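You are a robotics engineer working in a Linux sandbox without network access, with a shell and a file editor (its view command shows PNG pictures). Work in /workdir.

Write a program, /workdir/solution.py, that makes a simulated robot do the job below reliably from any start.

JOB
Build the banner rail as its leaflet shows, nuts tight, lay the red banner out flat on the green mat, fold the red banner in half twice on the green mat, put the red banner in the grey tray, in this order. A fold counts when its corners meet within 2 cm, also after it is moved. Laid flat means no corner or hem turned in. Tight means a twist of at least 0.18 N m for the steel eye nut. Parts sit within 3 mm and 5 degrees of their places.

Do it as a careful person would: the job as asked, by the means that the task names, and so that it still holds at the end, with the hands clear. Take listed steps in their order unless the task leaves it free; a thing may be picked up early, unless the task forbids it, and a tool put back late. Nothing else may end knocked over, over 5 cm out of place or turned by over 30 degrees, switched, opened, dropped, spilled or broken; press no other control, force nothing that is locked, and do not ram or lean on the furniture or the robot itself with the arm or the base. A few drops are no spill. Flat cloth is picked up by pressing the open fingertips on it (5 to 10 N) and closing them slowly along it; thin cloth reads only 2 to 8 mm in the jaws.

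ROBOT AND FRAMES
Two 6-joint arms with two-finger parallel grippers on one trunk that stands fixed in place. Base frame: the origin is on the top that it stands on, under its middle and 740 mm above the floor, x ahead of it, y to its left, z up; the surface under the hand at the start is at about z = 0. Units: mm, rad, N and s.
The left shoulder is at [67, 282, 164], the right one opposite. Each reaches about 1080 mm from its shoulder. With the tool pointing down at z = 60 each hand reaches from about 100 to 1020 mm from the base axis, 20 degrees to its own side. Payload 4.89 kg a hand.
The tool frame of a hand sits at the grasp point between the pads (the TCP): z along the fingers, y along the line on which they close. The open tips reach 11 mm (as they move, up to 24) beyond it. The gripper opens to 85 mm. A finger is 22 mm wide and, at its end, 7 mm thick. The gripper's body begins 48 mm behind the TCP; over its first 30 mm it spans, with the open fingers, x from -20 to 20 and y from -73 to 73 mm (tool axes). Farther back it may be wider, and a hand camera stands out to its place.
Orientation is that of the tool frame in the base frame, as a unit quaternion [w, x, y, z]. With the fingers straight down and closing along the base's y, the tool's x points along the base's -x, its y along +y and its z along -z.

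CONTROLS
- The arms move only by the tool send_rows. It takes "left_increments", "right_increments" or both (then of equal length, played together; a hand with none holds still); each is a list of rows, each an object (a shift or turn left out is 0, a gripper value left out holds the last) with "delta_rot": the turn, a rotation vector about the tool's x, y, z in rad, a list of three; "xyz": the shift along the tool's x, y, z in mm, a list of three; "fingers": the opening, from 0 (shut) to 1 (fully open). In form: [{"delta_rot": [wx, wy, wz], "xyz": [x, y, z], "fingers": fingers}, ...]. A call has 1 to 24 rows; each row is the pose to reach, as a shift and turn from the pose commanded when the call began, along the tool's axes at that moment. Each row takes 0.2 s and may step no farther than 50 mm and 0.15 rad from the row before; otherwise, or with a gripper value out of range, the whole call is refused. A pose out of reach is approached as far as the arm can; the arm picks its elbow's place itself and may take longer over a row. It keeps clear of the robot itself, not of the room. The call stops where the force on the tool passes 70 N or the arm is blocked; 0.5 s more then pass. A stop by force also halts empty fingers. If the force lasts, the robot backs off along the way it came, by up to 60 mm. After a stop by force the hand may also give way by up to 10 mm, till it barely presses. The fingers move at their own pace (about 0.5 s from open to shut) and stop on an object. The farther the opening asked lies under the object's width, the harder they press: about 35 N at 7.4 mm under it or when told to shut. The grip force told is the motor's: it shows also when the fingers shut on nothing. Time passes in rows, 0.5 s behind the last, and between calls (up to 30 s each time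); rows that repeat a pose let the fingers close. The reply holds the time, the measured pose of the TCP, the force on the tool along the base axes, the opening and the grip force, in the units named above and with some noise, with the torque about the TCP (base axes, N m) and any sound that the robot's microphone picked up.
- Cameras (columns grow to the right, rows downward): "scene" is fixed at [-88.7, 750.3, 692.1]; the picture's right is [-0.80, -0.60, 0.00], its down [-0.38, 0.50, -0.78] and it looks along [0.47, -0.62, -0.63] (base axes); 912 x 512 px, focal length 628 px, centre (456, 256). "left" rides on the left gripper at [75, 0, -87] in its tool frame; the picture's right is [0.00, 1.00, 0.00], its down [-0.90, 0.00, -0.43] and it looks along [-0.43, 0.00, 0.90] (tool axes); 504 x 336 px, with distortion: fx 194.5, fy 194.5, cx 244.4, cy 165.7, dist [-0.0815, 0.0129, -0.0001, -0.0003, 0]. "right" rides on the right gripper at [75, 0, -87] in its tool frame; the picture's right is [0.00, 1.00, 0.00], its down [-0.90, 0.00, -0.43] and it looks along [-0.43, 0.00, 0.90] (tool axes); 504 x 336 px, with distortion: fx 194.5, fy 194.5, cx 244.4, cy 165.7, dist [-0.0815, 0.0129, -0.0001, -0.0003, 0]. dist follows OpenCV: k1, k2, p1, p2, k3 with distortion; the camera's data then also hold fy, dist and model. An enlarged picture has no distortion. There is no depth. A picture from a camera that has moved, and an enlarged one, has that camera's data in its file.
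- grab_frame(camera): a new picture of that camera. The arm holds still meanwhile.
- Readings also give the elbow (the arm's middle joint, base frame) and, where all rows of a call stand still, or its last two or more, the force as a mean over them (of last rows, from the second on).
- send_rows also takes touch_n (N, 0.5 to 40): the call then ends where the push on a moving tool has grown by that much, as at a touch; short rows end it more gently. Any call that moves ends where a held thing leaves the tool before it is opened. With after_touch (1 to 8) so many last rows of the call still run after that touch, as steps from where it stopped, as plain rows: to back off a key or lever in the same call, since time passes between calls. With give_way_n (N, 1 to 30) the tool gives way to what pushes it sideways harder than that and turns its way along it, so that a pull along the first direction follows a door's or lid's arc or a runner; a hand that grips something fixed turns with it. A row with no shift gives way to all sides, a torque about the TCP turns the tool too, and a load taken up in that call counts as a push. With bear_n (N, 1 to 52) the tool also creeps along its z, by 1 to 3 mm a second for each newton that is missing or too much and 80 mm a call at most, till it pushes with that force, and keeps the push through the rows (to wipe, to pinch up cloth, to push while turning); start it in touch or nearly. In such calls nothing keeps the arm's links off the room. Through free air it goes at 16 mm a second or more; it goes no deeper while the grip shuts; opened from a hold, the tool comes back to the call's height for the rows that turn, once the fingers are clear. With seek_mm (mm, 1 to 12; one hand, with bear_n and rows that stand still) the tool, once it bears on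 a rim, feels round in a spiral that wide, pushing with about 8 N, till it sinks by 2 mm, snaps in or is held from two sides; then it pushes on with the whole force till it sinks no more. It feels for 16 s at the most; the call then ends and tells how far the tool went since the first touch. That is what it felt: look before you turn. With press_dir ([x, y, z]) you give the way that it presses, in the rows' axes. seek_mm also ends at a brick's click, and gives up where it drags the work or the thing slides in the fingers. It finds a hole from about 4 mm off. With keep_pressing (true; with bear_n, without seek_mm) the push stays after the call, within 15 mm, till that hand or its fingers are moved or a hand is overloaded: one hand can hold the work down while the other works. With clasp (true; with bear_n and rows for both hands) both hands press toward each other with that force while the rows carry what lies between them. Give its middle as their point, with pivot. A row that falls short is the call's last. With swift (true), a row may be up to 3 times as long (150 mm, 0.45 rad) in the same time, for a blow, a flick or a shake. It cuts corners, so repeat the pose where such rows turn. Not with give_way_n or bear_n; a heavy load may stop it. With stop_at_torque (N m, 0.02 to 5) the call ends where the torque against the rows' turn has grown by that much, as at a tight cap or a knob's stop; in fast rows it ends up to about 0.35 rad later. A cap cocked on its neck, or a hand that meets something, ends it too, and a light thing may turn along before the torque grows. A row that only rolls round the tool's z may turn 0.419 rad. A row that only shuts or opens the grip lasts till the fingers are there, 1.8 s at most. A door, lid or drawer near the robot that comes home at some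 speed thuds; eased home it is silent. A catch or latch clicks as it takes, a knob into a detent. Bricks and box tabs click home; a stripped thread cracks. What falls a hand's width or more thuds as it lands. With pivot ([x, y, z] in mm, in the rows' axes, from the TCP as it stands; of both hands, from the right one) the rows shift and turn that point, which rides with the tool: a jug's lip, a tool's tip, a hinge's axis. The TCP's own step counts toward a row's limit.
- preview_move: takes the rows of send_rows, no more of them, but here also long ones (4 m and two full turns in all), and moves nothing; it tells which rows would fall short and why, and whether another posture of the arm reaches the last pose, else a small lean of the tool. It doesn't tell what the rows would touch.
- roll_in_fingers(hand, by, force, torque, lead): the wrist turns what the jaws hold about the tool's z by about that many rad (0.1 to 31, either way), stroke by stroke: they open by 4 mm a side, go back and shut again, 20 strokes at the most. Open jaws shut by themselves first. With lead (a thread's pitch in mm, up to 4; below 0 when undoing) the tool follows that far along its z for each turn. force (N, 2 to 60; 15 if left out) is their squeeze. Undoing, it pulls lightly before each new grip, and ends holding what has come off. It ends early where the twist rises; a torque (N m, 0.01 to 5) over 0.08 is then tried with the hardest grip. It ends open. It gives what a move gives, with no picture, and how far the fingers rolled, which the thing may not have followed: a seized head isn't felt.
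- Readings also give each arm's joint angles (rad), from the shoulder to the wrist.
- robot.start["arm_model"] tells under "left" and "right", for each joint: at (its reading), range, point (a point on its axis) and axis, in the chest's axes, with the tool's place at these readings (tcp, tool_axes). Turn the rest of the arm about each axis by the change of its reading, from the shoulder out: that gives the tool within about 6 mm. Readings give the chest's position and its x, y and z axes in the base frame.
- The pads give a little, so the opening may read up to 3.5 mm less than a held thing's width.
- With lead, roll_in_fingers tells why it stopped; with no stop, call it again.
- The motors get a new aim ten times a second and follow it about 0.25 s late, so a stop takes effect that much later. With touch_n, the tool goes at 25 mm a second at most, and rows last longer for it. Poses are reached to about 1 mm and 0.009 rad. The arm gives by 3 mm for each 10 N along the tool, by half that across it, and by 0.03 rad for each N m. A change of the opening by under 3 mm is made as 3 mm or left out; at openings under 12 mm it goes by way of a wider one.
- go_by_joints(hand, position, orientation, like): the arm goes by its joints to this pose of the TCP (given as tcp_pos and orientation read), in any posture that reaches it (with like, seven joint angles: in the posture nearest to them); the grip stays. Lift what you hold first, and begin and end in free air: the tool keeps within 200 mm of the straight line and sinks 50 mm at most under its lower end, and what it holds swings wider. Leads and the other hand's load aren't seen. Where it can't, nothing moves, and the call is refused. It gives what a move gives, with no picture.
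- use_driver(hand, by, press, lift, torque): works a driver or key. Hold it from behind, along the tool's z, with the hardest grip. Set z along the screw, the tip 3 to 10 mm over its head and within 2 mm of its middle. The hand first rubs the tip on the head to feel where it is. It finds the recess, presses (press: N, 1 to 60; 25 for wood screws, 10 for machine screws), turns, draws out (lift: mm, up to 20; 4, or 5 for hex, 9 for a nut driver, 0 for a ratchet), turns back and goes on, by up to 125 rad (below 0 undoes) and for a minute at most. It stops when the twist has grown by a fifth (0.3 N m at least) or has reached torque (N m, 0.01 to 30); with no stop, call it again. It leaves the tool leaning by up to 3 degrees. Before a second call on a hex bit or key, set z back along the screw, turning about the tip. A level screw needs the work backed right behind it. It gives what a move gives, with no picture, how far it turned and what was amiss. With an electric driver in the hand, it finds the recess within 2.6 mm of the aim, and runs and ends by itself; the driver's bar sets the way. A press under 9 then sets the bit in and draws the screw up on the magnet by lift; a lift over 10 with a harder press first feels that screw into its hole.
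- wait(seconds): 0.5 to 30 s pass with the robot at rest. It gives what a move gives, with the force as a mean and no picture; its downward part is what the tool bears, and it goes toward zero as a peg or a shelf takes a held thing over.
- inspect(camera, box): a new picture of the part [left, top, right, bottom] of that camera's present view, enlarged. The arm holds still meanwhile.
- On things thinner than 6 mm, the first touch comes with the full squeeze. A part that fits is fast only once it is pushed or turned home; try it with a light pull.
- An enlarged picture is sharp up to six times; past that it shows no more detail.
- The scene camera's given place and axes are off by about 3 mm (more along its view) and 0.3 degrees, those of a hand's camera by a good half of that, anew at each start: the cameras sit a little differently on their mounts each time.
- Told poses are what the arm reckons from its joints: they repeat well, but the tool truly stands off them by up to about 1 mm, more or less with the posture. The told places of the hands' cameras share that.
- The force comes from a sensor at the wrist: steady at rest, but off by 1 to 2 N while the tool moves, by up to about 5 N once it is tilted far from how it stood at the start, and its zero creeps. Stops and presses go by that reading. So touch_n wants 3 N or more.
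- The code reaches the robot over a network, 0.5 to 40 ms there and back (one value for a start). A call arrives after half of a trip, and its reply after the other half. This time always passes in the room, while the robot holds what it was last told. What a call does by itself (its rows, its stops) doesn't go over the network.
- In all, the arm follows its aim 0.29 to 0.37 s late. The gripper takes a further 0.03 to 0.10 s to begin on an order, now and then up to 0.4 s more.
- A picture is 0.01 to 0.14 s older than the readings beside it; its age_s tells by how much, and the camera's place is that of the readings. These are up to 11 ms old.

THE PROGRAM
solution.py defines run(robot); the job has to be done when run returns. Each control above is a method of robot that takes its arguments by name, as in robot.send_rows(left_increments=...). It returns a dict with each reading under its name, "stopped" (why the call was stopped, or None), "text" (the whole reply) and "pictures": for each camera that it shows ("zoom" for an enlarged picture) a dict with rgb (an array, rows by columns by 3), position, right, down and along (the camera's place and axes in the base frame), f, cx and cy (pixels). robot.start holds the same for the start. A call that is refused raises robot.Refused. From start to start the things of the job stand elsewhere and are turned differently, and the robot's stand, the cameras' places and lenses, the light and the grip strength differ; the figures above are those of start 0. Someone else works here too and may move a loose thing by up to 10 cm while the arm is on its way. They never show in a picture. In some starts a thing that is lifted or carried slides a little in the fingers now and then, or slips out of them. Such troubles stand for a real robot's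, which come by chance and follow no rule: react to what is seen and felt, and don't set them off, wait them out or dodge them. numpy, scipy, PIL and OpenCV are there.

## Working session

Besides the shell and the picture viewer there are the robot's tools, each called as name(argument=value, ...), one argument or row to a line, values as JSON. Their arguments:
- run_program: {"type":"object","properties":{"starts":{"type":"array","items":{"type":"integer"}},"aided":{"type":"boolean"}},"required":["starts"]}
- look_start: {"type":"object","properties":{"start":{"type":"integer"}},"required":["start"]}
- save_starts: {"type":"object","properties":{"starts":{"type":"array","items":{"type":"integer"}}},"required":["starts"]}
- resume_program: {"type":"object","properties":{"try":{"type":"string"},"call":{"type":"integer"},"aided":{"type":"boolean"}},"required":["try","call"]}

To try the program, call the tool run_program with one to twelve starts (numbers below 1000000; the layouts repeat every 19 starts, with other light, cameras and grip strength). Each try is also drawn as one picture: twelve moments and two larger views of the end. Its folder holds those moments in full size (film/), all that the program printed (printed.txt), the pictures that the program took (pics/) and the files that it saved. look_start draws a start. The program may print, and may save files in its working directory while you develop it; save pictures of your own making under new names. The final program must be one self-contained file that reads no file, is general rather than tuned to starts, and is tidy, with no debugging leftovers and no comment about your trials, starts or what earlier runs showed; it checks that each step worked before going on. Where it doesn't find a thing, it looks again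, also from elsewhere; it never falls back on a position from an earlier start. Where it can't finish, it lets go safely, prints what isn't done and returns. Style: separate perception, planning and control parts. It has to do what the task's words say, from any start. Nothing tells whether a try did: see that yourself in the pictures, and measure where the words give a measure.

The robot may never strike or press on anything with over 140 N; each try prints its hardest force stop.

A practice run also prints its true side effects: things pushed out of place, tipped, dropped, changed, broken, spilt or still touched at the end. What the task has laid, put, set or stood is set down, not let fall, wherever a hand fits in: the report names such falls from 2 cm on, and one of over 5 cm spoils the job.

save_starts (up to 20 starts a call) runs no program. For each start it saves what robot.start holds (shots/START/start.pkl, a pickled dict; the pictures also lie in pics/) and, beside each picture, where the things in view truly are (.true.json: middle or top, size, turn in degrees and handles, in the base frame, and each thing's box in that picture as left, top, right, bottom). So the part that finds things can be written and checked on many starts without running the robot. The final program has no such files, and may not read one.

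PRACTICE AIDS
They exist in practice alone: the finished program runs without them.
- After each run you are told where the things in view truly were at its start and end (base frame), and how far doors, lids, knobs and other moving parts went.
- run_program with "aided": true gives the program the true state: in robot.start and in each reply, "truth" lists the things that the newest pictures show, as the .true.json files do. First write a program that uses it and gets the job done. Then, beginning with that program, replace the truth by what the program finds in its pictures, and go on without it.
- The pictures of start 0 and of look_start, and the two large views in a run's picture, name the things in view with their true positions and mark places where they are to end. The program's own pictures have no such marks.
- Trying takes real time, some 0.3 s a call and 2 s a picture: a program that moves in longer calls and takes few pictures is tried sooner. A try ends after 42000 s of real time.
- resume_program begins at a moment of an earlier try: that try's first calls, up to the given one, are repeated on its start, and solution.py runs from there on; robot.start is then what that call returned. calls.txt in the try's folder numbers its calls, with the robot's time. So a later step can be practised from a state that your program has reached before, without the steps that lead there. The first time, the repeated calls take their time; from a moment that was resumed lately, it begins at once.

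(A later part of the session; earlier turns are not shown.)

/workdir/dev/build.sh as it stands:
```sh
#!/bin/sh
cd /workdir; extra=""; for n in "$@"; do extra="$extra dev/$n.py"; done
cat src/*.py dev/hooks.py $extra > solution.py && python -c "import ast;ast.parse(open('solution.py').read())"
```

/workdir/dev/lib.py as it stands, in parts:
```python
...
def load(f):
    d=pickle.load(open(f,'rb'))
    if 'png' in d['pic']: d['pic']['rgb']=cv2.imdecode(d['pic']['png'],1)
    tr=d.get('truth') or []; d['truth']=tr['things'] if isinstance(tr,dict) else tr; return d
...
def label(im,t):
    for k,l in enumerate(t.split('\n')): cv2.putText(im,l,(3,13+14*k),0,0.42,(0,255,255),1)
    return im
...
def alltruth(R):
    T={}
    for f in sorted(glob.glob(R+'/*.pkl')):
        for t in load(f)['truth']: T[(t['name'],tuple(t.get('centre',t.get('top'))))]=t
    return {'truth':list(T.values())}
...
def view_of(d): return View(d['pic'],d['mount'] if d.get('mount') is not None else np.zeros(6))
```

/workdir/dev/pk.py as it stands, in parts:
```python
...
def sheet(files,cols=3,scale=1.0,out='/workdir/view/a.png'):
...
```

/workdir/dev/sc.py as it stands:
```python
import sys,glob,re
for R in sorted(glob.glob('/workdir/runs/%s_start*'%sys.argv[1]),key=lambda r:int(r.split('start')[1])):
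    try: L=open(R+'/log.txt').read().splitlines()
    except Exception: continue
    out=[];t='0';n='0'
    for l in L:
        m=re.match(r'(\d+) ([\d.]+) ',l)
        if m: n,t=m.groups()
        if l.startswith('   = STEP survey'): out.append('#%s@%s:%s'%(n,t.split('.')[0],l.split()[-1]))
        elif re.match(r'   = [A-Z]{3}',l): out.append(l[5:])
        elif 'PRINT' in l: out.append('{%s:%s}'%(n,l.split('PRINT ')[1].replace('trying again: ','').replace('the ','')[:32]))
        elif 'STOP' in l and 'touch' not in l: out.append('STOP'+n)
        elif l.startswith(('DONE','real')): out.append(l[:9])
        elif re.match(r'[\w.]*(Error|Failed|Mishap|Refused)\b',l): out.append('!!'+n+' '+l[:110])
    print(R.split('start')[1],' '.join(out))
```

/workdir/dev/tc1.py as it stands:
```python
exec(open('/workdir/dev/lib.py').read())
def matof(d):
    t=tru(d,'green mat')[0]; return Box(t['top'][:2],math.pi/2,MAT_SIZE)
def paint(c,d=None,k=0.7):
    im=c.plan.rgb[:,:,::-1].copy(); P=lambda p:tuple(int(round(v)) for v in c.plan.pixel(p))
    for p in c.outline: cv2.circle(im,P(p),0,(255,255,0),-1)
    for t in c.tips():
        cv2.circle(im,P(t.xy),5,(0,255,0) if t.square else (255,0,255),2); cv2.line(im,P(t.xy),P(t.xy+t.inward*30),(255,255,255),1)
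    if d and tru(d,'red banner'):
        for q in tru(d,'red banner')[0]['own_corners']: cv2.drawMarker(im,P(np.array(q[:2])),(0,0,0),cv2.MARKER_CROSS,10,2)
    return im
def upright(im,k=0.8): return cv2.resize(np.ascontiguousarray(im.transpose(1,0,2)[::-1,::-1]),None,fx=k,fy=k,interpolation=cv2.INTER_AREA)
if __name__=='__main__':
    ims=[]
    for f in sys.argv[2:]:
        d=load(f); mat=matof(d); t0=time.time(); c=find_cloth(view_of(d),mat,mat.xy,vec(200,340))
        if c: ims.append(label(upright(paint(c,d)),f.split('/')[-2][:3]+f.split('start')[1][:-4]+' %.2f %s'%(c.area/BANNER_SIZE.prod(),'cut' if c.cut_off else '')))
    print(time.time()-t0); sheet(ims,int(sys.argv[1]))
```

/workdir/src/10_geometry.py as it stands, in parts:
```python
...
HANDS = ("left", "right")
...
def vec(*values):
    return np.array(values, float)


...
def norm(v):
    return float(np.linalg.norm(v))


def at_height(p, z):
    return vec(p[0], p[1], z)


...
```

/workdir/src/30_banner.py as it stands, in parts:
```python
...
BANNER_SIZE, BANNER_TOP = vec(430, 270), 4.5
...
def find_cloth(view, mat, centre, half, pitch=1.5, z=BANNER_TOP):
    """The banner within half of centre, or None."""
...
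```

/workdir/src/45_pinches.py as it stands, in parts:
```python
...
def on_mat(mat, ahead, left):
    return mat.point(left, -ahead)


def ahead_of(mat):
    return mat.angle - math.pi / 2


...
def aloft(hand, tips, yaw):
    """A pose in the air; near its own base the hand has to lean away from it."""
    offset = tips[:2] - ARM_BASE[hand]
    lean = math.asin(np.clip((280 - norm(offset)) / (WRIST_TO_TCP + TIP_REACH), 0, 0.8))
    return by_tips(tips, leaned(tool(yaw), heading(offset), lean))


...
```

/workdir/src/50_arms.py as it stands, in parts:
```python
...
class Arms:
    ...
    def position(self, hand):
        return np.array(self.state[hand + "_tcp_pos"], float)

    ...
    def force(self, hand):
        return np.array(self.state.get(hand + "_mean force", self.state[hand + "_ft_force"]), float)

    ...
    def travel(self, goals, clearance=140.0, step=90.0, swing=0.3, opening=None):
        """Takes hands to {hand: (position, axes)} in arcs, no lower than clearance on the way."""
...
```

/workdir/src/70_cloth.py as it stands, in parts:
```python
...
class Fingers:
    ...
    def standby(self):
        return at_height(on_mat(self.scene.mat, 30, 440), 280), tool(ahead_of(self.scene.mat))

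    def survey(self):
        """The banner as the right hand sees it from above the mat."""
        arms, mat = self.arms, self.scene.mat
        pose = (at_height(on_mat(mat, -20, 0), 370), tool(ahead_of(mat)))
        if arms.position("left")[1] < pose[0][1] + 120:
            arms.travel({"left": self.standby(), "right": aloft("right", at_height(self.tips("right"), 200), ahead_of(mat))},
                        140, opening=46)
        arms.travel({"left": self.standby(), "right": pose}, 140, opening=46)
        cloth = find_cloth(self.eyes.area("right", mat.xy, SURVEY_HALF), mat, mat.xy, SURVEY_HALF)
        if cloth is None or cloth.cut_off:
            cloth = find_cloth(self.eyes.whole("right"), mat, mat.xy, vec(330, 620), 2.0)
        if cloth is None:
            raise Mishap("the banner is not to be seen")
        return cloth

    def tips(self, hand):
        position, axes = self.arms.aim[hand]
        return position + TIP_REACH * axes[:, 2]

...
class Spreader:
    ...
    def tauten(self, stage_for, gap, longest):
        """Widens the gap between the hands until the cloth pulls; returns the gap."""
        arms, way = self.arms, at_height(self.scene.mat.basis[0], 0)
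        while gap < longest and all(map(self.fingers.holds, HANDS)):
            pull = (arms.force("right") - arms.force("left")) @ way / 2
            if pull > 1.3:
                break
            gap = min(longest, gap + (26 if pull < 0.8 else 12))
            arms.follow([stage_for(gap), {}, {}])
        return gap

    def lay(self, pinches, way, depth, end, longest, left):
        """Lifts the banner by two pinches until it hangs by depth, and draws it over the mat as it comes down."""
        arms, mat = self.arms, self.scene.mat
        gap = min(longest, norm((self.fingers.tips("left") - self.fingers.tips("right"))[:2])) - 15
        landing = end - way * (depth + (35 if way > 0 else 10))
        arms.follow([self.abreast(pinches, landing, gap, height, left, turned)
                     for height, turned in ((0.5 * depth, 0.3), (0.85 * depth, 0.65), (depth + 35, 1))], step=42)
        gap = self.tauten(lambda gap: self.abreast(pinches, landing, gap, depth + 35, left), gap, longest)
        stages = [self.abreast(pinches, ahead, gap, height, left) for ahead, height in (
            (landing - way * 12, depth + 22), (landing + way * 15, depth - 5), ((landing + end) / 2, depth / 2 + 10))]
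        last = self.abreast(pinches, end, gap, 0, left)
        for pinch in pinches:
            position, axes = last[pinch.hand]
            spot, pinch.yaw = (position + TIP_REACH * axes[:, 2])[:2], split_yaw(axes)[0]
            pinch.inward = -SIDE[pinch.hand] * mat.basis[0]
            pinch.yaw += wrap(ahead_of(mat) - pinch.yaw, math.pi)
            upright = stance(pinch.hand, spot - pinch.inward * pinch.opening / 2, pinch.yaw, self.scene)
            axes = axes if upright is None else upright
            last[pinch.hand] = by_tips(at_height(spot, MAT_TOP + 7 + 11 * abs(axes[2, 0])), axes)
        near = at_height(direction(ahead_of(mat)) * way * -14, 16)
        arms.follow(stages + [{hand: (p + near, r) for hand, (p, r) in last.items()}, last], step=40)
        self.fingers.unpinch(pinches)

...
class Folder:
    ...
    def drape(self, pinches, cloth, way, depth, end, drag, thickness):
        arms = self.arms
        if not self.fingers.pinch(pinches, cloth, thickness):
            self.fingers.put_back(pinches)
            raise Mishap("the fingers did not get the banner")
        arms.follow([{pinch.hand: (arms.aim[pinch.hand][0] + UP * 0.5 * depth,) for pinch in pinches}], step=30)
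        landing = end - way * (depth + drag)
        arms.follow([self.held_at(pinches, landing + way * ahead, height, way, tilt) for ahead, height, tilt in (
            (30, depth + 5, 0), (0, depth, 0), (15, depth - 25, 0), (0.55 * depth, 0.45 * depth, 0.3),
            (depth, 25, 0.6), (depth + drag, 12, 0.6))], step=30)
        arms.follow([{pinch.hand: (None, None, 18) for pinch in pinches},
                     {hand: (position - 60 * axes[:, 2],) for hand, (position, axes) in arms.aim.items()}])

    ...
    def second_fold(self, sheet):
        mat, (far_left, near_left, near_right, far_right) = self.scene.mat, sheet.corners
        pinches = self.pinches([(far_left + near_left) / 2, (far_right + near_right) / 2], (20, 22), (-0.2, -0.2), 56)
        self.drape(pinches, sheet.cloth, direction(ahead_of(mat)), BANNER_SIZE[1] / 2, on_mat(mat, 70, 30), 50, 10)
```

```bash
cd /workdir && python - <<'E'
p='src/70_cloth.py'; s=open(p).read()
s=s.replace('''        arms, way = self.arms, at_height(self.scene.mat.basis[0], 0)
        while gap < longest and all(map(self.fingers.holds, HANDS)):
            pull = (arms.force("right") - arms.force("left")) @ way / 2
            if pull > 1.3:
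                break
            gap = min(longest, gap + (26 if pull < 0.8 else 12))
''','''        arms, way = self.arms, at_height(self.scene.mat.basis[0], 0)
        slack = arms.force("right") - arms.force("left")
        while gap < longest and all(map(self.fingers.holds, HANDS)):
            pull = (arms.force("right") - arms.force("left") - slack) @ way / 2
            if pull > 1.0:
                break
            gap = min(longest, gap + (24 if pull < 0.5 else 12))
''')
s=s.replace('''(depth + 35, 1))], step=42)''','''(depth + 35, 1))]
                    + [{"rows": 3}], step=42)''')
open(p,'w').write(s)
E
dev/build.sh f1; for m in "372 -100" "372 -150" "322 -150" "372 -50"; do echo "== $m"; python dev/mock.py $m 2;  grep -A1 -E "WARN|Error|Traceback|PRINT|DONE" /tmp/mock/log.txt | grep -v '^--' | sed -E 's/ F\([^)]*\) T0.00 j0.00//g' | cut -c1-140 | head -14; done;  grep -vE "  pic " /tmp/mock/log.txt | sed -E 's/ F\([^)]*\) T0.00 j0.00//g' | cut -c1-150 | tail -36
```

```text
== 372 -100
   WARN {'near': 94}
53 69.4 survey<go  l(403.0,339.0,280.0) w46.0 r(353.0,-101.0,370.0) w46.0 
DONE
real 0.9508204460144043
== 372 -150
   WARN {'right reach': -35}
51 66.6 drape<first_fold  l(495.6,22.5,31.7) w2.4 r(250.4,22.5,31.7) w2.4 
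   WARN {'near': 92}
53 69.4 survey<go  l(403.0,289.0,280.0) w46.0 r(353.0,-151.0,370.0) w46.0 
   WARN {'right reach': -14}
61 80.0 drape<second_fold  l(456.3,-29.9,31.4) w2.4 r(456.3,-212.1,31.4) w2.4 
DONE
real 0.9445910453796387
== 322 -150
   WARN {'right reach': -67}
51 66.6 drape<first_fold  l(445.6,22.5,31.7) w2.4 r(200.4,22.5,31.7) w2.4 
   WARN {'near': 92}
53 69.4 survey<go  l(353.0,289.0,280.0) w46.0 r(303.0,-151.0,370.0) w46.0 
   WARN {'right reach': -50}
61 80.0 drape<second_fold  l(406.3,-29.9,31.4) w2.4 r(406.3,-212.1,31.4) w2.4 
   WARN {'right reach': -5}
74 96.3 to_tray<go  r(316.4,-580.6,309.0) w2.4 
DONE
real 0.9033713340759277
== 372 -50
   WARN {'near': 95}
53 69.2 survey<go  l(403.0,389.0,280.0) w46.0 r(353.0,-51.0,370.0) w46.0 
DONE
real 0.8981380462646484
49 60.6 pinch<drape  l(499.4,-10.0,51.9) w2.4 r(254.1,-9.8,51.9) w2.4 
50 61.9 drape<first_fold  l(499.4,-10.0,159.4) w2.4 r(254.1,-9.8,159.4) w2.4 
51 66.4 drape<first_fold  l(495.6,122.5,31.7) w2.4 r(250.4,122.5,31.7) w2.4 
52 67.5 drape<first_fold  l(501.6,156.2,81.0) w18.0 r(244.4,156.2,81.0) w18.0 
   WARN {'near': 95}
53 69.2 survey<go  l(403.0,389.0,280.0) w46.0 r(353.0,-51.0,370.0) w46.0 
   = STEP survey area 0.51
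   = sheet sides (214.7,271.5,214.5,271.5) gaps (1.6,1.6,1.6,1.8) dents (0.0,0.0,0.0,1.6)
   = FOLD1
   = pinch [l (372.2,100.0) in0 yaw-1.57] [r (372.2,-72.6) in-180 yaw1.57]
55 71.1 pinch<drape  l(372.2,119.8,100.4) w56.0 r(372.2,-92.4,100.4) w56.0 
57 72.2 pinch<drape  l(372.2,106.3,34.2) w56.0 r(372.2,-78.9,34.2) w56.0 
58 74.3 press_and_stroke<pinch bear_n=7 l(372.2,104.8,26.5) w2.4 r(372.2,-77.4,26.5) w2.4 
59 75.2 pinch<drape  l(372.2,104.8,51.5) w2.4 r(372.2,-77.4,51.5) w2.4 
60 76.3 drape<second_fold  l(372.2,104.8,119.0) w2.4 r(372.2,-77.4,119.0) w2.4 
61 79.8 drape<second_fold  l(456.3,70.1,31.4) w2.4 r(456.3,-112.1,31.4) w2.4 
62 80.9 drape<second_fold  l(489.5,82.0,79.9) w18.0 r(489.5,-124.0,79.9) w18.0 
63 82.8 survey<go  l(403.0,389.0,280.0) w46.0 r(353.0,-51.0,370.0) w46.0 
   = STEP survey area 0.25
   = sheet sides (215.9,133.5,215.6,133.5) gaps (1.5,1.4,2.4,1.8) dents (0.0,1.0,0.0,1.0)
   = FOLD2
65 84.7 to_tray<go  r(400.0,-520.0,330.0) w46.0 
   tray {'name': 'grey tray', 'top': [424.0, -590.0, 4.0], 'yaw': -95.0}
   = pinch [r (384.2,66.3) in-0 yaw1.57]
67 87.0 pinch<to_tray  r(384.2,66.3,102.4) w56.0 
69 88.1 pinch<to_tray  r(384.2,66.3,36.4) w56.0 
70 90.2 press_and_stroke<pinch bear_n=7 r(384.2,66.3,27.0) w2.4 
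71 91.1 pinch<to_tray  r(384.2,66.3,52.0) w2.4 
72 93.6 to_tray<go  r(384.2,-62.7,309.0) w2.4 
74 97.1 to_tray<go  r(316.4,-580.6,309.0) w2.4 
75 100.8 to_tray<go  r(535.6,-599.8,44.0) w2.4 
76 102.9 press_and_stroke<unpinch bear_n=5 r(535.6,-599.8,27.0) w56.0 
77 103.8 unpinch<to_tray  r(535.6,-599.8,87.0) w56.0 
78 105.1 to_tray<go  r(424.0,-590.0,304.0) w56.0 
DONE
real 0.8981380462646484
```

```bash
cd /workdir && python - <<'E'
p='src/70_cloth.py'; s=open(p).read()
s=s.replace('''        if arms.position("left")[1] < pose[0][1] + 120:
            arms.travel({"left": self.standby(), "right": aloft("right", at_height(self.tips("right"), 200), ahead_of(mat))},
                        140, opening=46)
''','''        if arms.position("left")[1] < pose[0][1] + 120 or norm(arms.position("left") - arms.position("right")) < 300:
            aside = aloft("right", at_height(on_mat(mat, -60, -190), 230), ahead_of(mat))
            arms.travel({"left": self.standby(), "right": aside}, 140, opening=46)
''')
s=s.replace('''(30, depth + 5, 0), (0, depth, 0), (15, depth - 25, 0), (0.55 * depth, 0.45 * depth, 0.3),''','''(30, depth + 5, 0.3), (0, depth, 0.35), (15, depth - 25, 0.35), (0.55 * depth, 0.45 * depth, 0.45),''')
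s=s.replace("on_mat(mat, 70, 30)","on_mat(mat, 70, 50)")
open(p,'w').write(s)
E
dev/build.sh f1; for m in "322 -150" "372 -50"; do echo "== $m"; python dev/mock.py $m 2;  grep -A1 -E "WARN|Error|Traceback|PRINT|DONE" /tmp/mock/log.txt | grep -v '^--' | sed -E 's/ F\([^)]*\) T0.00 j0.00//g' | cut -c1-140 | head -14; done
```

```text
== 322 -150
   WARN {'near': 78}
53 69.4 survey<go  l(353.0,289.0,280.0) w46.0 r(268.2,-339.0,253.3) w46.0 
   WARN {'right reach': -5}
76 98.5 to_tray<go  r(316.4,-580.6,309.0) w2.4 
DONE
real 0.9561400413513184
== 372 -50
   WARN {'near': 91}
53 69.2 survey<go  l(403.0,389.0,280.0) w46.0 r(313.0,-241.0,254.0) w46.0 
DONE
real 0.9924790859222412
```

run_program(
  starts=[0,1,2,3,4,5,6,7,8,9,10,11],
  aided=true,
)

```text
start 0: the program ran to its end; ended at 201 s after 131 calls; force stops 0; side effects: banner is still touched; picture: runs/022_start0/film.png
truly, at the start (base frame, mm): black clamp strip middle [348.0, 297.0, 5.0], turned 1.0 degrees; white nylon spacer middle [368.0, 423.0, 5.0], turned 15.0 degrees; steel eye nut middle [274.0, 437.0, 8.0], turned 161.0 degrees; steel eye nut middle [389.0, 364.0, 8.0], turned 29.0 degrees; red banner middle [347.0, -36.0, 23.0], its own corners [[218.0, -102.0, 4.0], [331.0, -54.0, 4.0], [498.0, -105.0, 4.0], [369.0, 24.0, 39.0]], 24% lying open; green mat top [372.0, -100.0, 3.0], turned -90.0 degrees; grey tray top [327.0, -535.0, 4.0], turned -103.0 degrees; banner rail leaflet middle [644.0, 200.0, 133.0], turned -90.0 degrees; banner rail middle [372.0, 235.0, 29.0], turned 0.0 degrees
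truly, at the end (base frame, mm): black clamp strip middle [348.0, 297.0, 5.0], turned 1.0 degrees; white nylon spacer middle [121.0, 293.0, 5.0], turned 81.0 degrees; white nylon spacer middle [368.0, 423.0, 5.0], turned 15.0 degrees; steel eye nut middle [274.0, 437.0, 8.0], turned 161.0 degrees; steel eye nut middle [389.0, 364.0, 8.0], turned 29.0 degrees; red banner middle [185.0, -83.0, 191.0], its own corners [[224.0, 55.0, 278.0], [189.0, 93.0, 79.0], [160.0, -161.0, 48.0], [239.0, -163.0, 226.0]], 18% lying open; green mat top [372.0, -100.0, 3.0], turned -90.0 degrees; grey tray top [327.0, -535.0, 4.0], turned -103.0 degrees; banner rail middle [372.0, 235.0, 29.0], turned 0.0 degrees

start 1: the program ran to its end; ended at 201 s after 138 calls; force stops 0; side effects: banner is still touched; picture: runs/022_start1/film.png
truly, at the start (base frame, mm): black clamp strip middle [274.0, 326.0, 5.0], turned 2.0 degrees; white nylon spacer middle [481.0, 351.0, 5.0], turned 51.0 degrees; white nylon spacer middle [385.0, 391.0, 5.0], turned -67.0 degrees; steel eye nut middle [267.0, 393.0, 8.0], turned -107.0 degrees; red banner middle [366.0, -69.0, 24.0], its own corners [[283.0, -182.0, 4.0], [388.0, -138.0, 4.0], [530.0, -93.0, 4.0], [363.0, -4.0, 37.0]], 23% lying open; green mat top [372.0, -100.0, 3.0], turned -90.0 degrees; grey tray top [387.0, -535.0, 4.0], turned -96.0 degrees; banner rail leaflet middle [648.0, 215.0, 133.0], turned -91.0 degrees
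truly, at the end (base frame, mm): black clamp strip middle [274.0, 326.0, 5.0], turned 2.0 degrees; white nylon spacer middle [481.0, 351.0, 5.0], turned 51.0 degrees; white nylon spacer middle [385.0, 391.0, 5.0], turned -67.0 degrees; steel eye nut middle [201.0, 441.0, 8.0], turned -91.0 degrees; steel eye nut middle [267.0, 393.0, 8.0], turned -107.0 degrees; red banner middle [363.0, 122.0, 344.0], its own corners [[379.0, 188.0, 185.0], [320.0, 79.0, 132.0], [309.0, 115.0, 328.0], [353.0, 103.0, 435.0]], 13% lying open; green mat top [372.0, -100.0, 3.0], turned -90.0 degrees; grey tray top [387.0, -535.0, 4.0], turned -96.0 degrees; banner rail middle [372.0, 235.0, 29.0], turned 0.0 degrees; banner rail leaflet middle [648.0, 215.0, 133.0], turned -91.0 degrees

start 2: the program ran to its end; ended at 152 s after 81 calls; force stops 0; side effects: none; picture: runs/022_start2/film.png
truly, at the start (base frame, mm): black clamp strip middle [368.0, 299.0, 5.0], turned -2.0 degrees; white nylon spacer middle [593.0, 460.0, 5.0], turned 127.0 degrees; white nylon spacer middle [242.0, 399.0, 5.0], turned -10.0 degrees; steel eye nut middle [485.0, 400.0, 8.0], turned 90.0 degrees; steel eye nut middle [328.0, 450.0, 8.0], turned 117.0 degrees; red banner middle [361.0, -112.0, 27.0], its own corners [[287.0, -202.0, 4.0], [369.0, -169.0, 4.0], [480.0, -174.0, 7.0], [373.0, -75.0, 52.0]], 21% lying open; green mat top [372.0, -100.0, 3.0], turned -90.0 degrees; grey tray top [452.0, -519.0, 4.0], turned -91.0 degrees; banner rail leaflet middle [644.0, 200.0, 133.0], turned -90.0 degrees; banner rail middle [372.0, 235.0, 29.0], turned 0.0 degrees
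truly, at the end (base frame, mm): black clamp strip middle [368.0, 299.0, 5.0], turned -2.0 degrees; white nylon spacer middle [593.0, 460.0, 5.0], turned 127.0 degrees; white nylon spacer middle [242.0, 399.0, 5.0], turned -10.0 degrees; steel eye nut middle [485.0, 400.0, 8.0], turned 90.0 degrees; steel eye nut middle [328.0, 450.0, 8.0], turned 117.0 degrees; red banner middle [448.0, -455.0, 21.0], its own corners [[378.0, -293.0, 4.0], [425.0, -294.0, 4.0], [508.0, -511.0, 5.0], [418.0, -462.0, 5.0]], 30% lying open; green mat top [372.0, -100.0, 3.0], turned -90.0 degrees; grey tray top [452.0, -519.0, 4.0], turned -91.0 degrees; banner rail middle [372.0, 235.0, 29.0], turned 0.0 degrees; grey tray middle [452.0, -519.0, 18.0], turned -91.0 degrees; banner rail leaflet middle [644.0, 200.0, 133.0], turned -90.0 degrees

start 3: the program ran to its end; ended at 201 s after 136 calls; force stops 0; side effects: none; picture: runs/022_start3/film.png
truly, at the start (base frame, mm): black clamp strip middle [281.0, 273.0, 5.0], turned -8.0 degrees; white nylon spacer middle [319.0, 386.0, 5.0], turned -124.0 degrees; white nylon spacer middle [305.0, 342.0, 5.0], turned -88.0 degrees; steel eye nut middle [383.0, 407.0, 8.0], turned 104.0 degrees; steel eye nut middle [250.0, 381.0, 8.0], turned 20.0 degrees; red banner middle [312.0, -154.0, 25.0], its own corners [[256.0, -279.0, 4.0], [343.0, -218.0, 4.0], [473.0, -159.0, 4.0], [303.0, -81.0, 16.0]], 25% lying open; grey tray top [424.0, -590.0, 4.0], turned -95.0 degrees; banner rail leaflet middle [599.0, 197.0, 133.0], turned -90.0 degrees
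truly, at the end (base frame, mm): black clamp strip middle [281.0, 273.0, 5.0], turned -8.0 degrees; white nylon spacer middle [319.0, 386.0, 5.0], turned -124.0 degrees; white nylon spacer middle [305.0, 342.0, 5.0], turned -88.0 degrees; steel eye nut middle [383.0, 407.0, 8.0], turned 104.0 degrees; steel eye nut middle [250.0, 381.0, 8.0], turned 20.0 degrees; red banner middle [383.0, -118.0, 8.0], its own corners [[200.0, 41.0, 4.0], [465.0, 85.0, 4.0], [453.0, -328.0, 4.0], [459.0, -100.0, 8.0]], 61% lying open; green mat top [322.0, -150.0, 3.0], turned -90.0 degrees; grey tray top [424.0, -590.0, 4.0], turned -95.0 degrees; banner rail middle [322.0, 185.0, 29.0], turned 0.0 degrees; banner rail leaflet middle [599.0, 197.0, 133.0], turned -90.0 degrees

start 4: the program ran to its end; ended at 202 s after 138 calls; force stops 0; side effects: none; picture: runs/022_start4/film.png
truly, at the start (base frame, mm): black clamp strip middle [284.0, 264.0, 5.0], turned 1.0 degrees; white nylon spacer middle [377.0, 425.0, 5.0], turned -130.0 degrees; steel eye nut middle [263.0, 392.0, 8.0], turned 166.0 degrees; steel eye nut middle [450.0, 377.0, 8.0], turned 155.0 degrees; red banner middle [323.0, -114.0, 22.0], its own corners [[215.0, -198.0, 4.0], [311.0, -188.0, 4.0], [486.0, -181.0, 4.0], [342.0, -17.0, 4.0]], 33% lying open; green mat top [322.0, -150.0, 3.0], turned -90.0 degrees; grey tray top [346.0, -604.0, 4.0], turned -77.0 degrees; banner rail leaflet middle [600.0, 178.0, 133.0], turned -91.0 degrees; banner rail middle [322.0, 185.0, 29.0], turned 0.0 degrees
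truly, at the end (base frame, mm): black clamp strip middle [284.0, 264.0, 5.0], turned 1.0 degrees; white nylon spacer middle [188.0, 314.0, 5.0], turned 52.0 degrees; white nylon spacer middle [377.0, 425.0, 5.0], turned -130.0 degrees; steel eye nut middle [263.0, 392.0, 8.0], turned 166.0 degrees; steel eye nut middle [450.0, 377.0, 8.0], turned 155.0 degrees; red banner middle [341.0, -103.0, 7.0], its own corners [[480.0, -237.0, 5.0], [285.0, -244.0, 4.0], [214.0, 109.0, 7.0], [460.0, 81.0, 12.0]], 83% lying open; green mat top [322.0, -150.0, 3.0], turned -90.0 degrees; grey tray top [346.0, -604.0, 4.0], turned -77.0 degrees; banner rail middle [322.0, 185.0, 29.0], turned 0.0 degrees; banner rail leaflet middle [600.0, 178.0, 133.0], turned -91.0 degrees

start 5: the program ran to its end; ended at 202 s after 131 calls; force stops 0; side effects: banner is still touched; picture: runs/022_start5/film.png
truly, at the start (base frame, mm): black clamp strip middle [384.0, 306.0, 5.0], turned 0.0 degrees; white nylon spacer middle [284.0, 445.0, 5.0], turned 137.0 degrees; white nylon spacer middle [442.0, 401.0, 5.0], turned 87.0 degrees; steel eye nut middle [171.0, 362.0, 8.0], turned -104.0 degrees; steel eye nut middle [281.0, 382.0, 8.0], turned -63.0 degrees; red banner middle [353.0, -125.0, 26.0], its own corners [[233.0, -179.0, 4.0], [344.0, -186.0, 4.0], [462.0, -229.0, 18.0], [304.0, -120.0, 53.0]], 21% lying open; green mat top [372.0, -100.0, 3.0], turned -90.0 degrees; grey tray top [332.0, -533.0, 4.0], turned -93.0 degrees; banner rail leaflet middle [648.0, 210.0, 133.0], turned -90.0 degrees; banner rail middle [372.0, 235.0, 29.0], turned 0.0 degrees
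truly, at the end (base frame, mm): black clamp strip middle [384.0, 306.0, 5.0], turned 0.0 degrees; white nylon spacer middle [284.0, 445.0, 5.0], turned 137.0 degrees; white nylon spacer middle [442.0, 401.0, 5.0], turned 87.0 degrees; steel eye nut middle [171.0, 362.0, 8.0], turned -104.0 degrees; steel eye nut middle [281.0, 382.0, 8.0], turned -63.0 degrees; red banner middle [378.0, -78.0, 7.0], its own corners [[477.0, 123.0, 4.0], [260.0, 109.0, 4.0], [267.0, -165.0, 4.0], [482.0, -241.0, 4.0]], 82% lying open; grey tray top [332.0, -533.0, 4.0], turned -93.0 degrees; banner rail middle [372.0, 235.0, 29.0], turned 0.0 degrees; grey tray middle [332.0, -533.0, 18.0], turned -93.0 degrees; banner rail leaflet middle [648.0, 210.0, 133.0], turned -90.0 degrees

start 6: the program ran to its end; ended at 202 s after 134 calls; force stops 0; side effects: none; picture: runs/022_start6/film.png
truly, at the start (base frame, mm): black clamp strip middle [307.0, 479.0, 5.0], turned 5.0 degrees; white nylon spacer middle [198.0, 357.0, 5.0], turned -131.0 degrees; white nylon spacer middle [392.0, 359.0, 5.0], turned -49.0 degrees; steel eye nut middle [495.0, 335.0, 8.0], turned 146.0 degrees; steel eye nut middle [453.0, 406.0, 8.0], turned 52.0 degrees; red banner middle [347.0, -101.0, 27.0], its own corners [[226.0, -152.0, 4.0], [336.0, -159.0, 4.0], [480.0, -197.0, 12.0], [363.0, -36.0, 52.0]], 23% lying open; green mat top [372.0, -50.0, 3.0], turned -90.0 degrees
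truly, at the end (base frame, mm): black clamp strip middle [307.0, 479.0, 5.0], turned 5.0 degrees; white nylon spacer middle [198.0, 357.0, 5.0], turned -131.0 degrees; white nylon spacer middle [392.0, 359.0, 5.0], turned -49.0 degrees; steel eye nut middle [495.0, 335.0, 8.0], turned 146.0 degrees; steel eye nut middle [453.0, 406.0, 8.0], turned 52.0 degrees; red banner middle [465.0, -18.0, 7.0], its own corners [[378.0, -202.0, 9.0], [396.0, -233.0, 6.0], [393.0, 188.0, 4.0], [492.0, 203.0, 15.0]], 52% lying open; green mat top [372.0, -50.0, 3.0], turned -90.0 degrees; banner rail leaflet middle [644.0, 250.0, 133.0], turned -90.0 degrees; banner rail middle [372.0, 285.0, 29.0], turned 0.0 degrees; grey tray middle [317.0, -473.0, 18.0], turned -102.0 degrees

start 7: the program ran to its end; ended at 201 s after 134 calls; force stops 0; side effects: banner is still touched; picture: runs/022_start7/film.png
truly, at the start (base frame, mm): black clamp strip middle [291.0, 327.0, 5.0], turned -10.0 degrees; white nylon spacer middle [506.0, 321.0, 5.0], turned -42.0 degrees; white nylon spacer middle [386.0, 446.0, 5.0], turned -62.0 degrees; steel eye nut middle [317.0, 457.0, 8.0], turned -10.0 degrees; steel eye nut middle [453.0, 474.0, 8.0], turned 43.0 degrees; red banner middle [330.0, -58.0, 24.0], its own corners [[265.0, -158.0, 4.0], [351.0, -159.0, 4.0], [498.0, -65.0, 10.0], [323.0, 27.0, 30.0]], 23% lying open; green mat top [372.0, -100.0, 3.0], turned -90.0 degrees; grey tray top [389.0, -511.0, 4.0], turned -88.0 degrees; banner rail leaflet middle [644.0, 200.0, 133.0], turned -90.0 degrees; banner rail middle [372.0, 235.0, 29.0], turned 0.0 degrees
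truly, at the end (base frame, mm): black clamp strip middle [291.0, 327.0, 5.0], turned -10.0 degrees; white nylon spacer middle [506.0, 321.0, 5.0], turned -42.0 degrees; white nylon spacer middle [386.0, 446.0, 5.0], turned -62.0 degrees; steel eye nut middle [317.0, 457.0, 8.0], turned -10.0 degrees; steel eye nut middle [453.0, 474.0, 8.0], turned 43.0 degrees; red banner middle [384.0, -55.0, 9.0], its own corners [[315.0, -156.0, 24.0], [325.0, -147.0, 17.0], [333.0, -158.0, 4.0], [328.0, -138.0, 17.0]], 26% lying open; green mat top [372.0, -100.0, 3.0], turned -90.0 degrees; grey tray top [389.0, -511.0, 4.0], turned -88.0 degrees; banner rail middle [372.0, 235.0, 29.0], turned 0.0 degrees; banner rail leaflet middle [644.0, 200.0, 133.0], turned -90.0 degrees; grey tray middle [389.0, -511.0, 18.0], turned -88.0 degrees

start 8: the program ran to its end; ended at 202 s after 137 calls; force stops 0; side effects: banner is still touched; picture: runs/022_start8/film.png
truly, at the start (base frame, mm): black clamp strip middle [250.0, 261.0, 5.0], turned 8.0 degrees; white nylon spacer middle [67.0, 291.0, 5.0], turned 27.0 degrees; white nylon spacer middle [261.0, 424.0, 5.0], turned 77.0 degrees; steel eye nut middle [275.0, 364.0, 8.0], turned -162.0 degrees; steel eye nut middle [355.0, 340.0, 8.0], turned 119.0 degrees; red banner middle [389.0, -202.0, 25.0], its own corners [[265.0, -253.0, 4.0], [371.0, -257.0, 4.0], [490.0, -324.0, 4.0], [447.0, -146.0, 5.0]], 25% lying open; green mat top [322.0, -150.0, 3.0], turned -90.0 degrees; grey tray top [380.0, -557.0, 4.0], turned -87.0 degrees; banner rail leaflet middle [594.0, 150.0, 133.0], turned -90.0 degrees
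truly, at the end (base frame, mm): black clamp strip middle [250.0, 261.0, 5.0], turned 8.0 degrees; white nylon spacer middle [67.0, 291.0, 5.0], turned 27.0 degrees; white nylon spacer middle [261.0, 424.0, 5.0], turned 77.0 degrees; steel eye nut middle [275.0, 364.0, 8.0], turned -162.0 degrees; steel eye nut middle [355.0, 340.0, 8.0], turned 119.0 degrees; red banner middle [488.0, -116.0, 245.0], its own corners [[584.0, -279.0, 163.0], [496.0, -249.0, 264.0], [507.0, 41.0, 307.0], [438.0, 21.0, 198.0]], 22% lying open; green mat top [322.0, -150.0, 3.0], turned -90.0 degrees; grey tray top [380.0, -557.0, 4.0], turned -87.0 degrees; banner rail leaflet middle [594.0, 150.0, 133.0], turned -90.0 degrees; banner rail middle [322.0, 185.0, 29.0], turned 0.0 degrees; grey tray middle [380.0, -557.0, 18.0], turned -87.0 degrees

start 9: the program ran to its end; ended at 201 s after 137 calls; force stops 0; side effects: banner is still touched; picture: runs/022_start9/film.png
truly, at the start (base frame, mm): black clamp strip middle [335.0, 309.0, 5.0], turned 5.0 degrees; white nylon spacer middle [228.0, 432.0, 5.0], turned 68.0 degrees; white nylon spacer middle [340.0, 411.0, 5.0], turned 73.0 degrees; steel eye nut middle [478.0, 378.0, 8.0], turned -180.0 degrees; steel eye nut middle [388.0, 449.0, 8.0], turned -36.0 degrees; red banner middle [359.0, -37.0, 25.0], its own corners [[294.0, -137.0, 4.0], [380.0, -95.0, 4.0], [520.0, -39.0, 22.0], [330.0, -47.0, 69.0]], 22% lying open; green mat top [372.0, -100.0, 3.0], turned -90.0 degrees; grey tray top [382.0, -515.0, 4.0], turned -91.0 degrees; banner rail leaflet middle [644.0, 200.0, 133.0], turned -90.0 degrees; banner rail middle [372.0, 235.0, 29.0], turned 0.0 degrees
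truly, at the end (base frame, mm): black clamp strip middle [335.0, 309.0, 5.0], turned 5.0 degrees; white nylon spacer middle [340.0, 411.0, 5.0], turned 73.0 degrees; steel eye nut middle [478.0, 378.0, 8.0], turned -180.0 degrees; red banner middle [343.0, -205.0, 23.0], its own corners [[320.0, -365.0, 30.0], [397.0, -179.0, 19.0], [414.0, -118.0, 9.0], [389.0, -63.0, 10.0]], 30% lying open; green mat top [372.0, -100.0, 3.0], turned -90.0 degrees; grey tray top [382.0, -515.0, 4.0], turned -91.0 degrees; grey tray middle [382.0, -515.0, 18.0], turned -91.0 degrees; banner rail middle [372.0, 235.0, 29.0], turned 0.0 degrees; banner rail leaflet middle [644.0, 200.0, 133.0], turned -90.0 degrees

start 10: the program ran to its end; ended at 201 s after 128 calls; force stops 0; side effects: none; picture: runs/022_start10/film.png
truly, at the start (base frame, mm): black clamp strip middle [373.0, 311.0, 5.0], turned -3.0 degrees; white nylon spacer middle [296.0, 388.0, 5.0], turned -124.0 degrees; white nylon spacer middle [523.0, 387.0, 5.0], turned 88.0 degrees; steel eye nut middle [79.0, 264.0, 8.0], turned -94.0 degrees; steel eye nut middle [383.0, 373.0, 8.0], turned -99.0 degrees; red banner middle [320.0, -47.0, 24.0], its own corners [[256.0, -169.0, 4.0], [353.0, -109.0, 8.0], [435.0, -65.0, 4.0], [280.0, 10.0, 51.0]], 22% lying open; green mat top [372.0, -100.0, 3.0], turned -90.0 degrees; grey tray top [331.0, -548.0, 4.0], turned -96.0 degrees; banner rail leaflet middle [646.0, 218.0, 133.0], turned -89.0 degrees; banner rail middle [372.0, 235.0, 29.0], turned 0.0 degrees
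truly, at the end (base frame, mm): black clamp strip middle [373.0, 311.0, 5.0], turned -3.0 degrees; white nylon spacer middle [296.0, 388.0, 5.0], turned -124.0 degrees; white nylon spacer middle [523.0, 387.0, 5.0], turned 88.0 degrees; steel eye nut middle [79.0, 264.0, 8.0], turned -94.0 degrees; steel eye nut middle [383.0, 373.0, 8.0], turned -99.0 degrees; red banner middle [425.0, -31.0, 8.0], its own corners [[360.0, 133.0, 4.0], [544.0, 124.0, 20.0], [516.0, -259.0, 4.0], [271.0, -192.0, 4.0]], 84% lying open; green mat top [372.0, -100.0, 3.0], turned -90.0 degrees; banner rail leaflet middle [646.0, 218.0, 133.0], turned -89.0 degrees; banner rail middle [372.0, 235.0, 29.0], turned 0.0 degrees; grey tray middle [331.0, -548.0, 18.0], turned -96.0 degrees

start 11: the program ran to its end; ended at 200 s after 144 calls; force stops 0; side effects: none; picture: runs/022_start11/film.png
truly, at the start (base frame, mm): black clamp strip middle [342.0, 320.0, 5.0], turned 4.0 degrees; white nylon spacer middle [219.0, 421.0, 5.0], turned -105.0 degrees; white nylon spacer middle [376.0, 406.0, 5.0], turned -48.0 degrees; steel eye nut middle [328.0, 385.0, 8.0], turned 74.0 degrees; steel eye nut middle [450.0, 418.0, 8.0], turned -160.0 degrees; red banner middle [399.0, -164.0, 27.0], its own corners [[323.0, -252.0, 4.0], [410.0, -221.0, 4.0], [537.0, -193.0, 4.0], [370.0, -95.0, 33.0]], 21% lying open; green mat top [372.0, -100.0, 3.0], turned -90.0 degrees; grey tray top [443.0, -546.0, 4.0], turned -91.0 degrees; banner rail leaflet middle [644.0, 200.0, 133.0], turned -90.0 degrees; banner rail middle [372.0, 235.0, 29.0], turned 0.0 degrees
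truly, at the end (base frame, mm): black clamp strip middle [342.0, 320.0, 5.0], turned 4.0 degrees; white nylon spacer middle [219.0, 421.0, 5.0], turned -105.0 degrees; white nylon spacer middle [376.0, 406.0, 5.0], turned -48.0 degrees; steel eye nut middle [328.0, 385.0, 8.0], turned 74.0 degrees; steel eye nut middle [450.0, 418.0, 8.0], turned -160.0 degrees; red banner middle [435.0, -99.0, 8.0], its own corners [[525.0, 122.0, 4.0], [258.0, 70.0, 8.0], [361.0, -279.0, 4.0], [523.0, -227.0, 4.0]], 82% lying open; green mat top [372.0, -100.0, 3.0], turned -90.0 degrees; grey tray top [443.0, -546.0, 4.0], turned -91.0 degrees; banner rail leaflet middle [644.0, 200.0, 133.0], turned -90.0 degrees; banner rail middle [372.0, 235.0, 29.0], turned 0.0 degrees; grey tray middle [443.0, -546.0, 18.0], turned -91.0 degrees
```

```bash
cd /workdir && python dev/sc.py 022
```

```text
0 #5@3:0.24 DIAG {14:fingers did not get banner} #16@17:0.25 DIAG {25:fingers did not get banner} #27@31:0.27 DIAG STOP50 #53@75:0.56 HEM #67@97:0.78 HEM #81@120:0.80 HEM #94@141:0.83 HEM #108@164:0.80 HEM #123@189:0.80 !!131 SystemError: dev time limit real 2830
1 #5@3:0.23 DIAG #35@49:0.42 {44:fingers did not get banner} #47@66:0.41 DIAG STOP54 {58:trailing corner was not caught} #60@87:0.30 DIAG {69:fingers did not get banner} #72@104:0.32 DIAG {81:fingers did not get banner} #84@121:0.31 DIAG {93:fingers did not get banner} #95@135:0.31 DIAG STOP101 {104:fingers did not get banner} #106@149:0.34 DIAG #130@188:0.51 DIAG !!138 SystemError: dev time limit real 2669
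2 #5@3:0.21 DIAG #28@41:0.68 HEM #43@64:0.98 FLAT #54@92:0.53 FOLD1 #65@120:0.28 FOLD2 DONE real 2167
3 #5@4:0.26 DIAG {14:fingers did not get banner} #16@18:0.27 DIAG {25:fingers did not get banner} #27@31:0.27 DIAG #50@68:0.40 HEM #66@91:0.55 HEM #79@113:0.56 HEM #92@133:0.57 HEM #108@157:0.59 HEM #122@179:0.61 HEM !!136 SystemError: dev time limit real 2965
4 #5@3:0.33 DIAG {14:fingers did not get banner} #16@17:0.36 STOP22 HEM #37@47:0.60 DIAG #62@85:0.52 HEM #78@110:0.50 HEM #92@131:0.51 HEM #107@153:0.57 HEM #120@175:0.80 HEM !!138 SystemError: dev time limit real 3094
5 #5@3:0.22 DIAG {14:fingers did not get banner} #16@18:0.22 DIAG STOP22 {25:fingers did not get banner} #27@31:0.24 DIAG STOP49 #52@72:0.58 HEM #66@94:0.46 DIAG #90@135:0.62 HEM #105@160:0.85 HEM #119@182:0.94 !!131 SystemError: dev time limit real 3241
6 #5@4:0.24 DIAG {14:fingers did not get banner} #16@19:0.26 DIAG {25:fingers did not get banner} #27@33:0.27 DIAG {40:trailing corner was not caught} #42@57:0.33 DIAG #66@95:0.53 HEM #80@118:0.52 HEM #95@141:0.39 DIAG #118@177:0.57 HEM #132@199:0.54 !!134 SystemError: dev time limit real 2841
7 #5@4:0.23 DIAG {14:fingers did not get banner} #16@18:0.24 DIAG STOP37 {48:trailing corner was not caught} #50@62:0.42 DIAG #73@98:0.52 HEM #87@119:0.65 HEM #101@140:0.73 HEM #115@162:1.03 FLAT #126@186:0.53 FOLD1 !!134 SystemError: dev time limit real 3106
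8 #5@3:0.24 DIAG {15:fingers did not get banner} #17@17:0.24 DIAG {27:fingers did not get banner} #29@31:0.25 DIAG #56@74:0.50 DIAG #81@116:0.56 {90:fingers did not get banner} #92@130:0.55 DIAG #114@166:0.55 HEM #130@191:0.41 !!137 SystemError: dev time limit real 2998
9 #5@4:0.23 DIAG STOP28 #31@44:0.62 HEM #46@65:0.44 HEM #60@88:0.47 HEM #73@108:0.46 HEM #87@129:0.48 HEM #101@150:0.45 DIAG STOP107 {110:fingers did not get banner} #112@163:0.45 DIAG STOP118 {121:fingers did not get banner} #123@177:0.46 DIAG !!137 SystemError: dev time limit real 2861
10 #5@4:0.21 DIAG #28@43:0.59 HEM #42@65:0.88 HEM #56@88:0.95 HEM #70@112:0.89 HEM #84@134:0.86 HEM #98@156:0.89 HEM #112@177:0.85 HEM #125@198:0.88 !!128 SystemError: dev time limit real 2586
11 #5@3:0.21 DIAG {37:trailing corner was not caught} #39@49:0.43 DIAG #70@94:0.60 {79:fingers did not get banner} #82@110:0.60 HEM #100@136:0.77 HEM #113@156:0.84 HEM #129@179:0.89 HEM !!144 SystemError: dev time limit real 3372
```

```bash
cd /workdir && cat > dev/sv.py <<'E'
"""sv.py RUN starts... : one row of survey top views a start"""
exec(open('/workdir/dev/tc1.py').read().split("if __name__")[0])
run=sys.argv[1]; K=float(os.environ.get('K',0.5)); C=int(os.environ.get('C',8)); rows=[]
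for s in sys.argv[2:]:
    R='/workdir/runs/%s_start%s'%(run,s); A=alltruth(R); mat=matof(A); ims=[]
    for f in sorted(glob.glob(R+'/*survey.pkl')):
        d=load(f)
        if d['pic']['f']<200: continue
        c=find_cloth(view_of(d),mat,mat.xy,vec(230,330))
        if c: ims.append(label(upright(paint(c,d),K),s+' '+f.split('/')[-1][:3]+' %.2f'%(c.area/BANNER_SIZE.prod())))
    ims=ims[-C:]; rows+=ims+[ims[0]*0]*(C-len(ims))
sheet(rows,C)
E
K=0.52 python dev/sv.py 022 0 3 4 5 6 7
```

```text
(no output)
```

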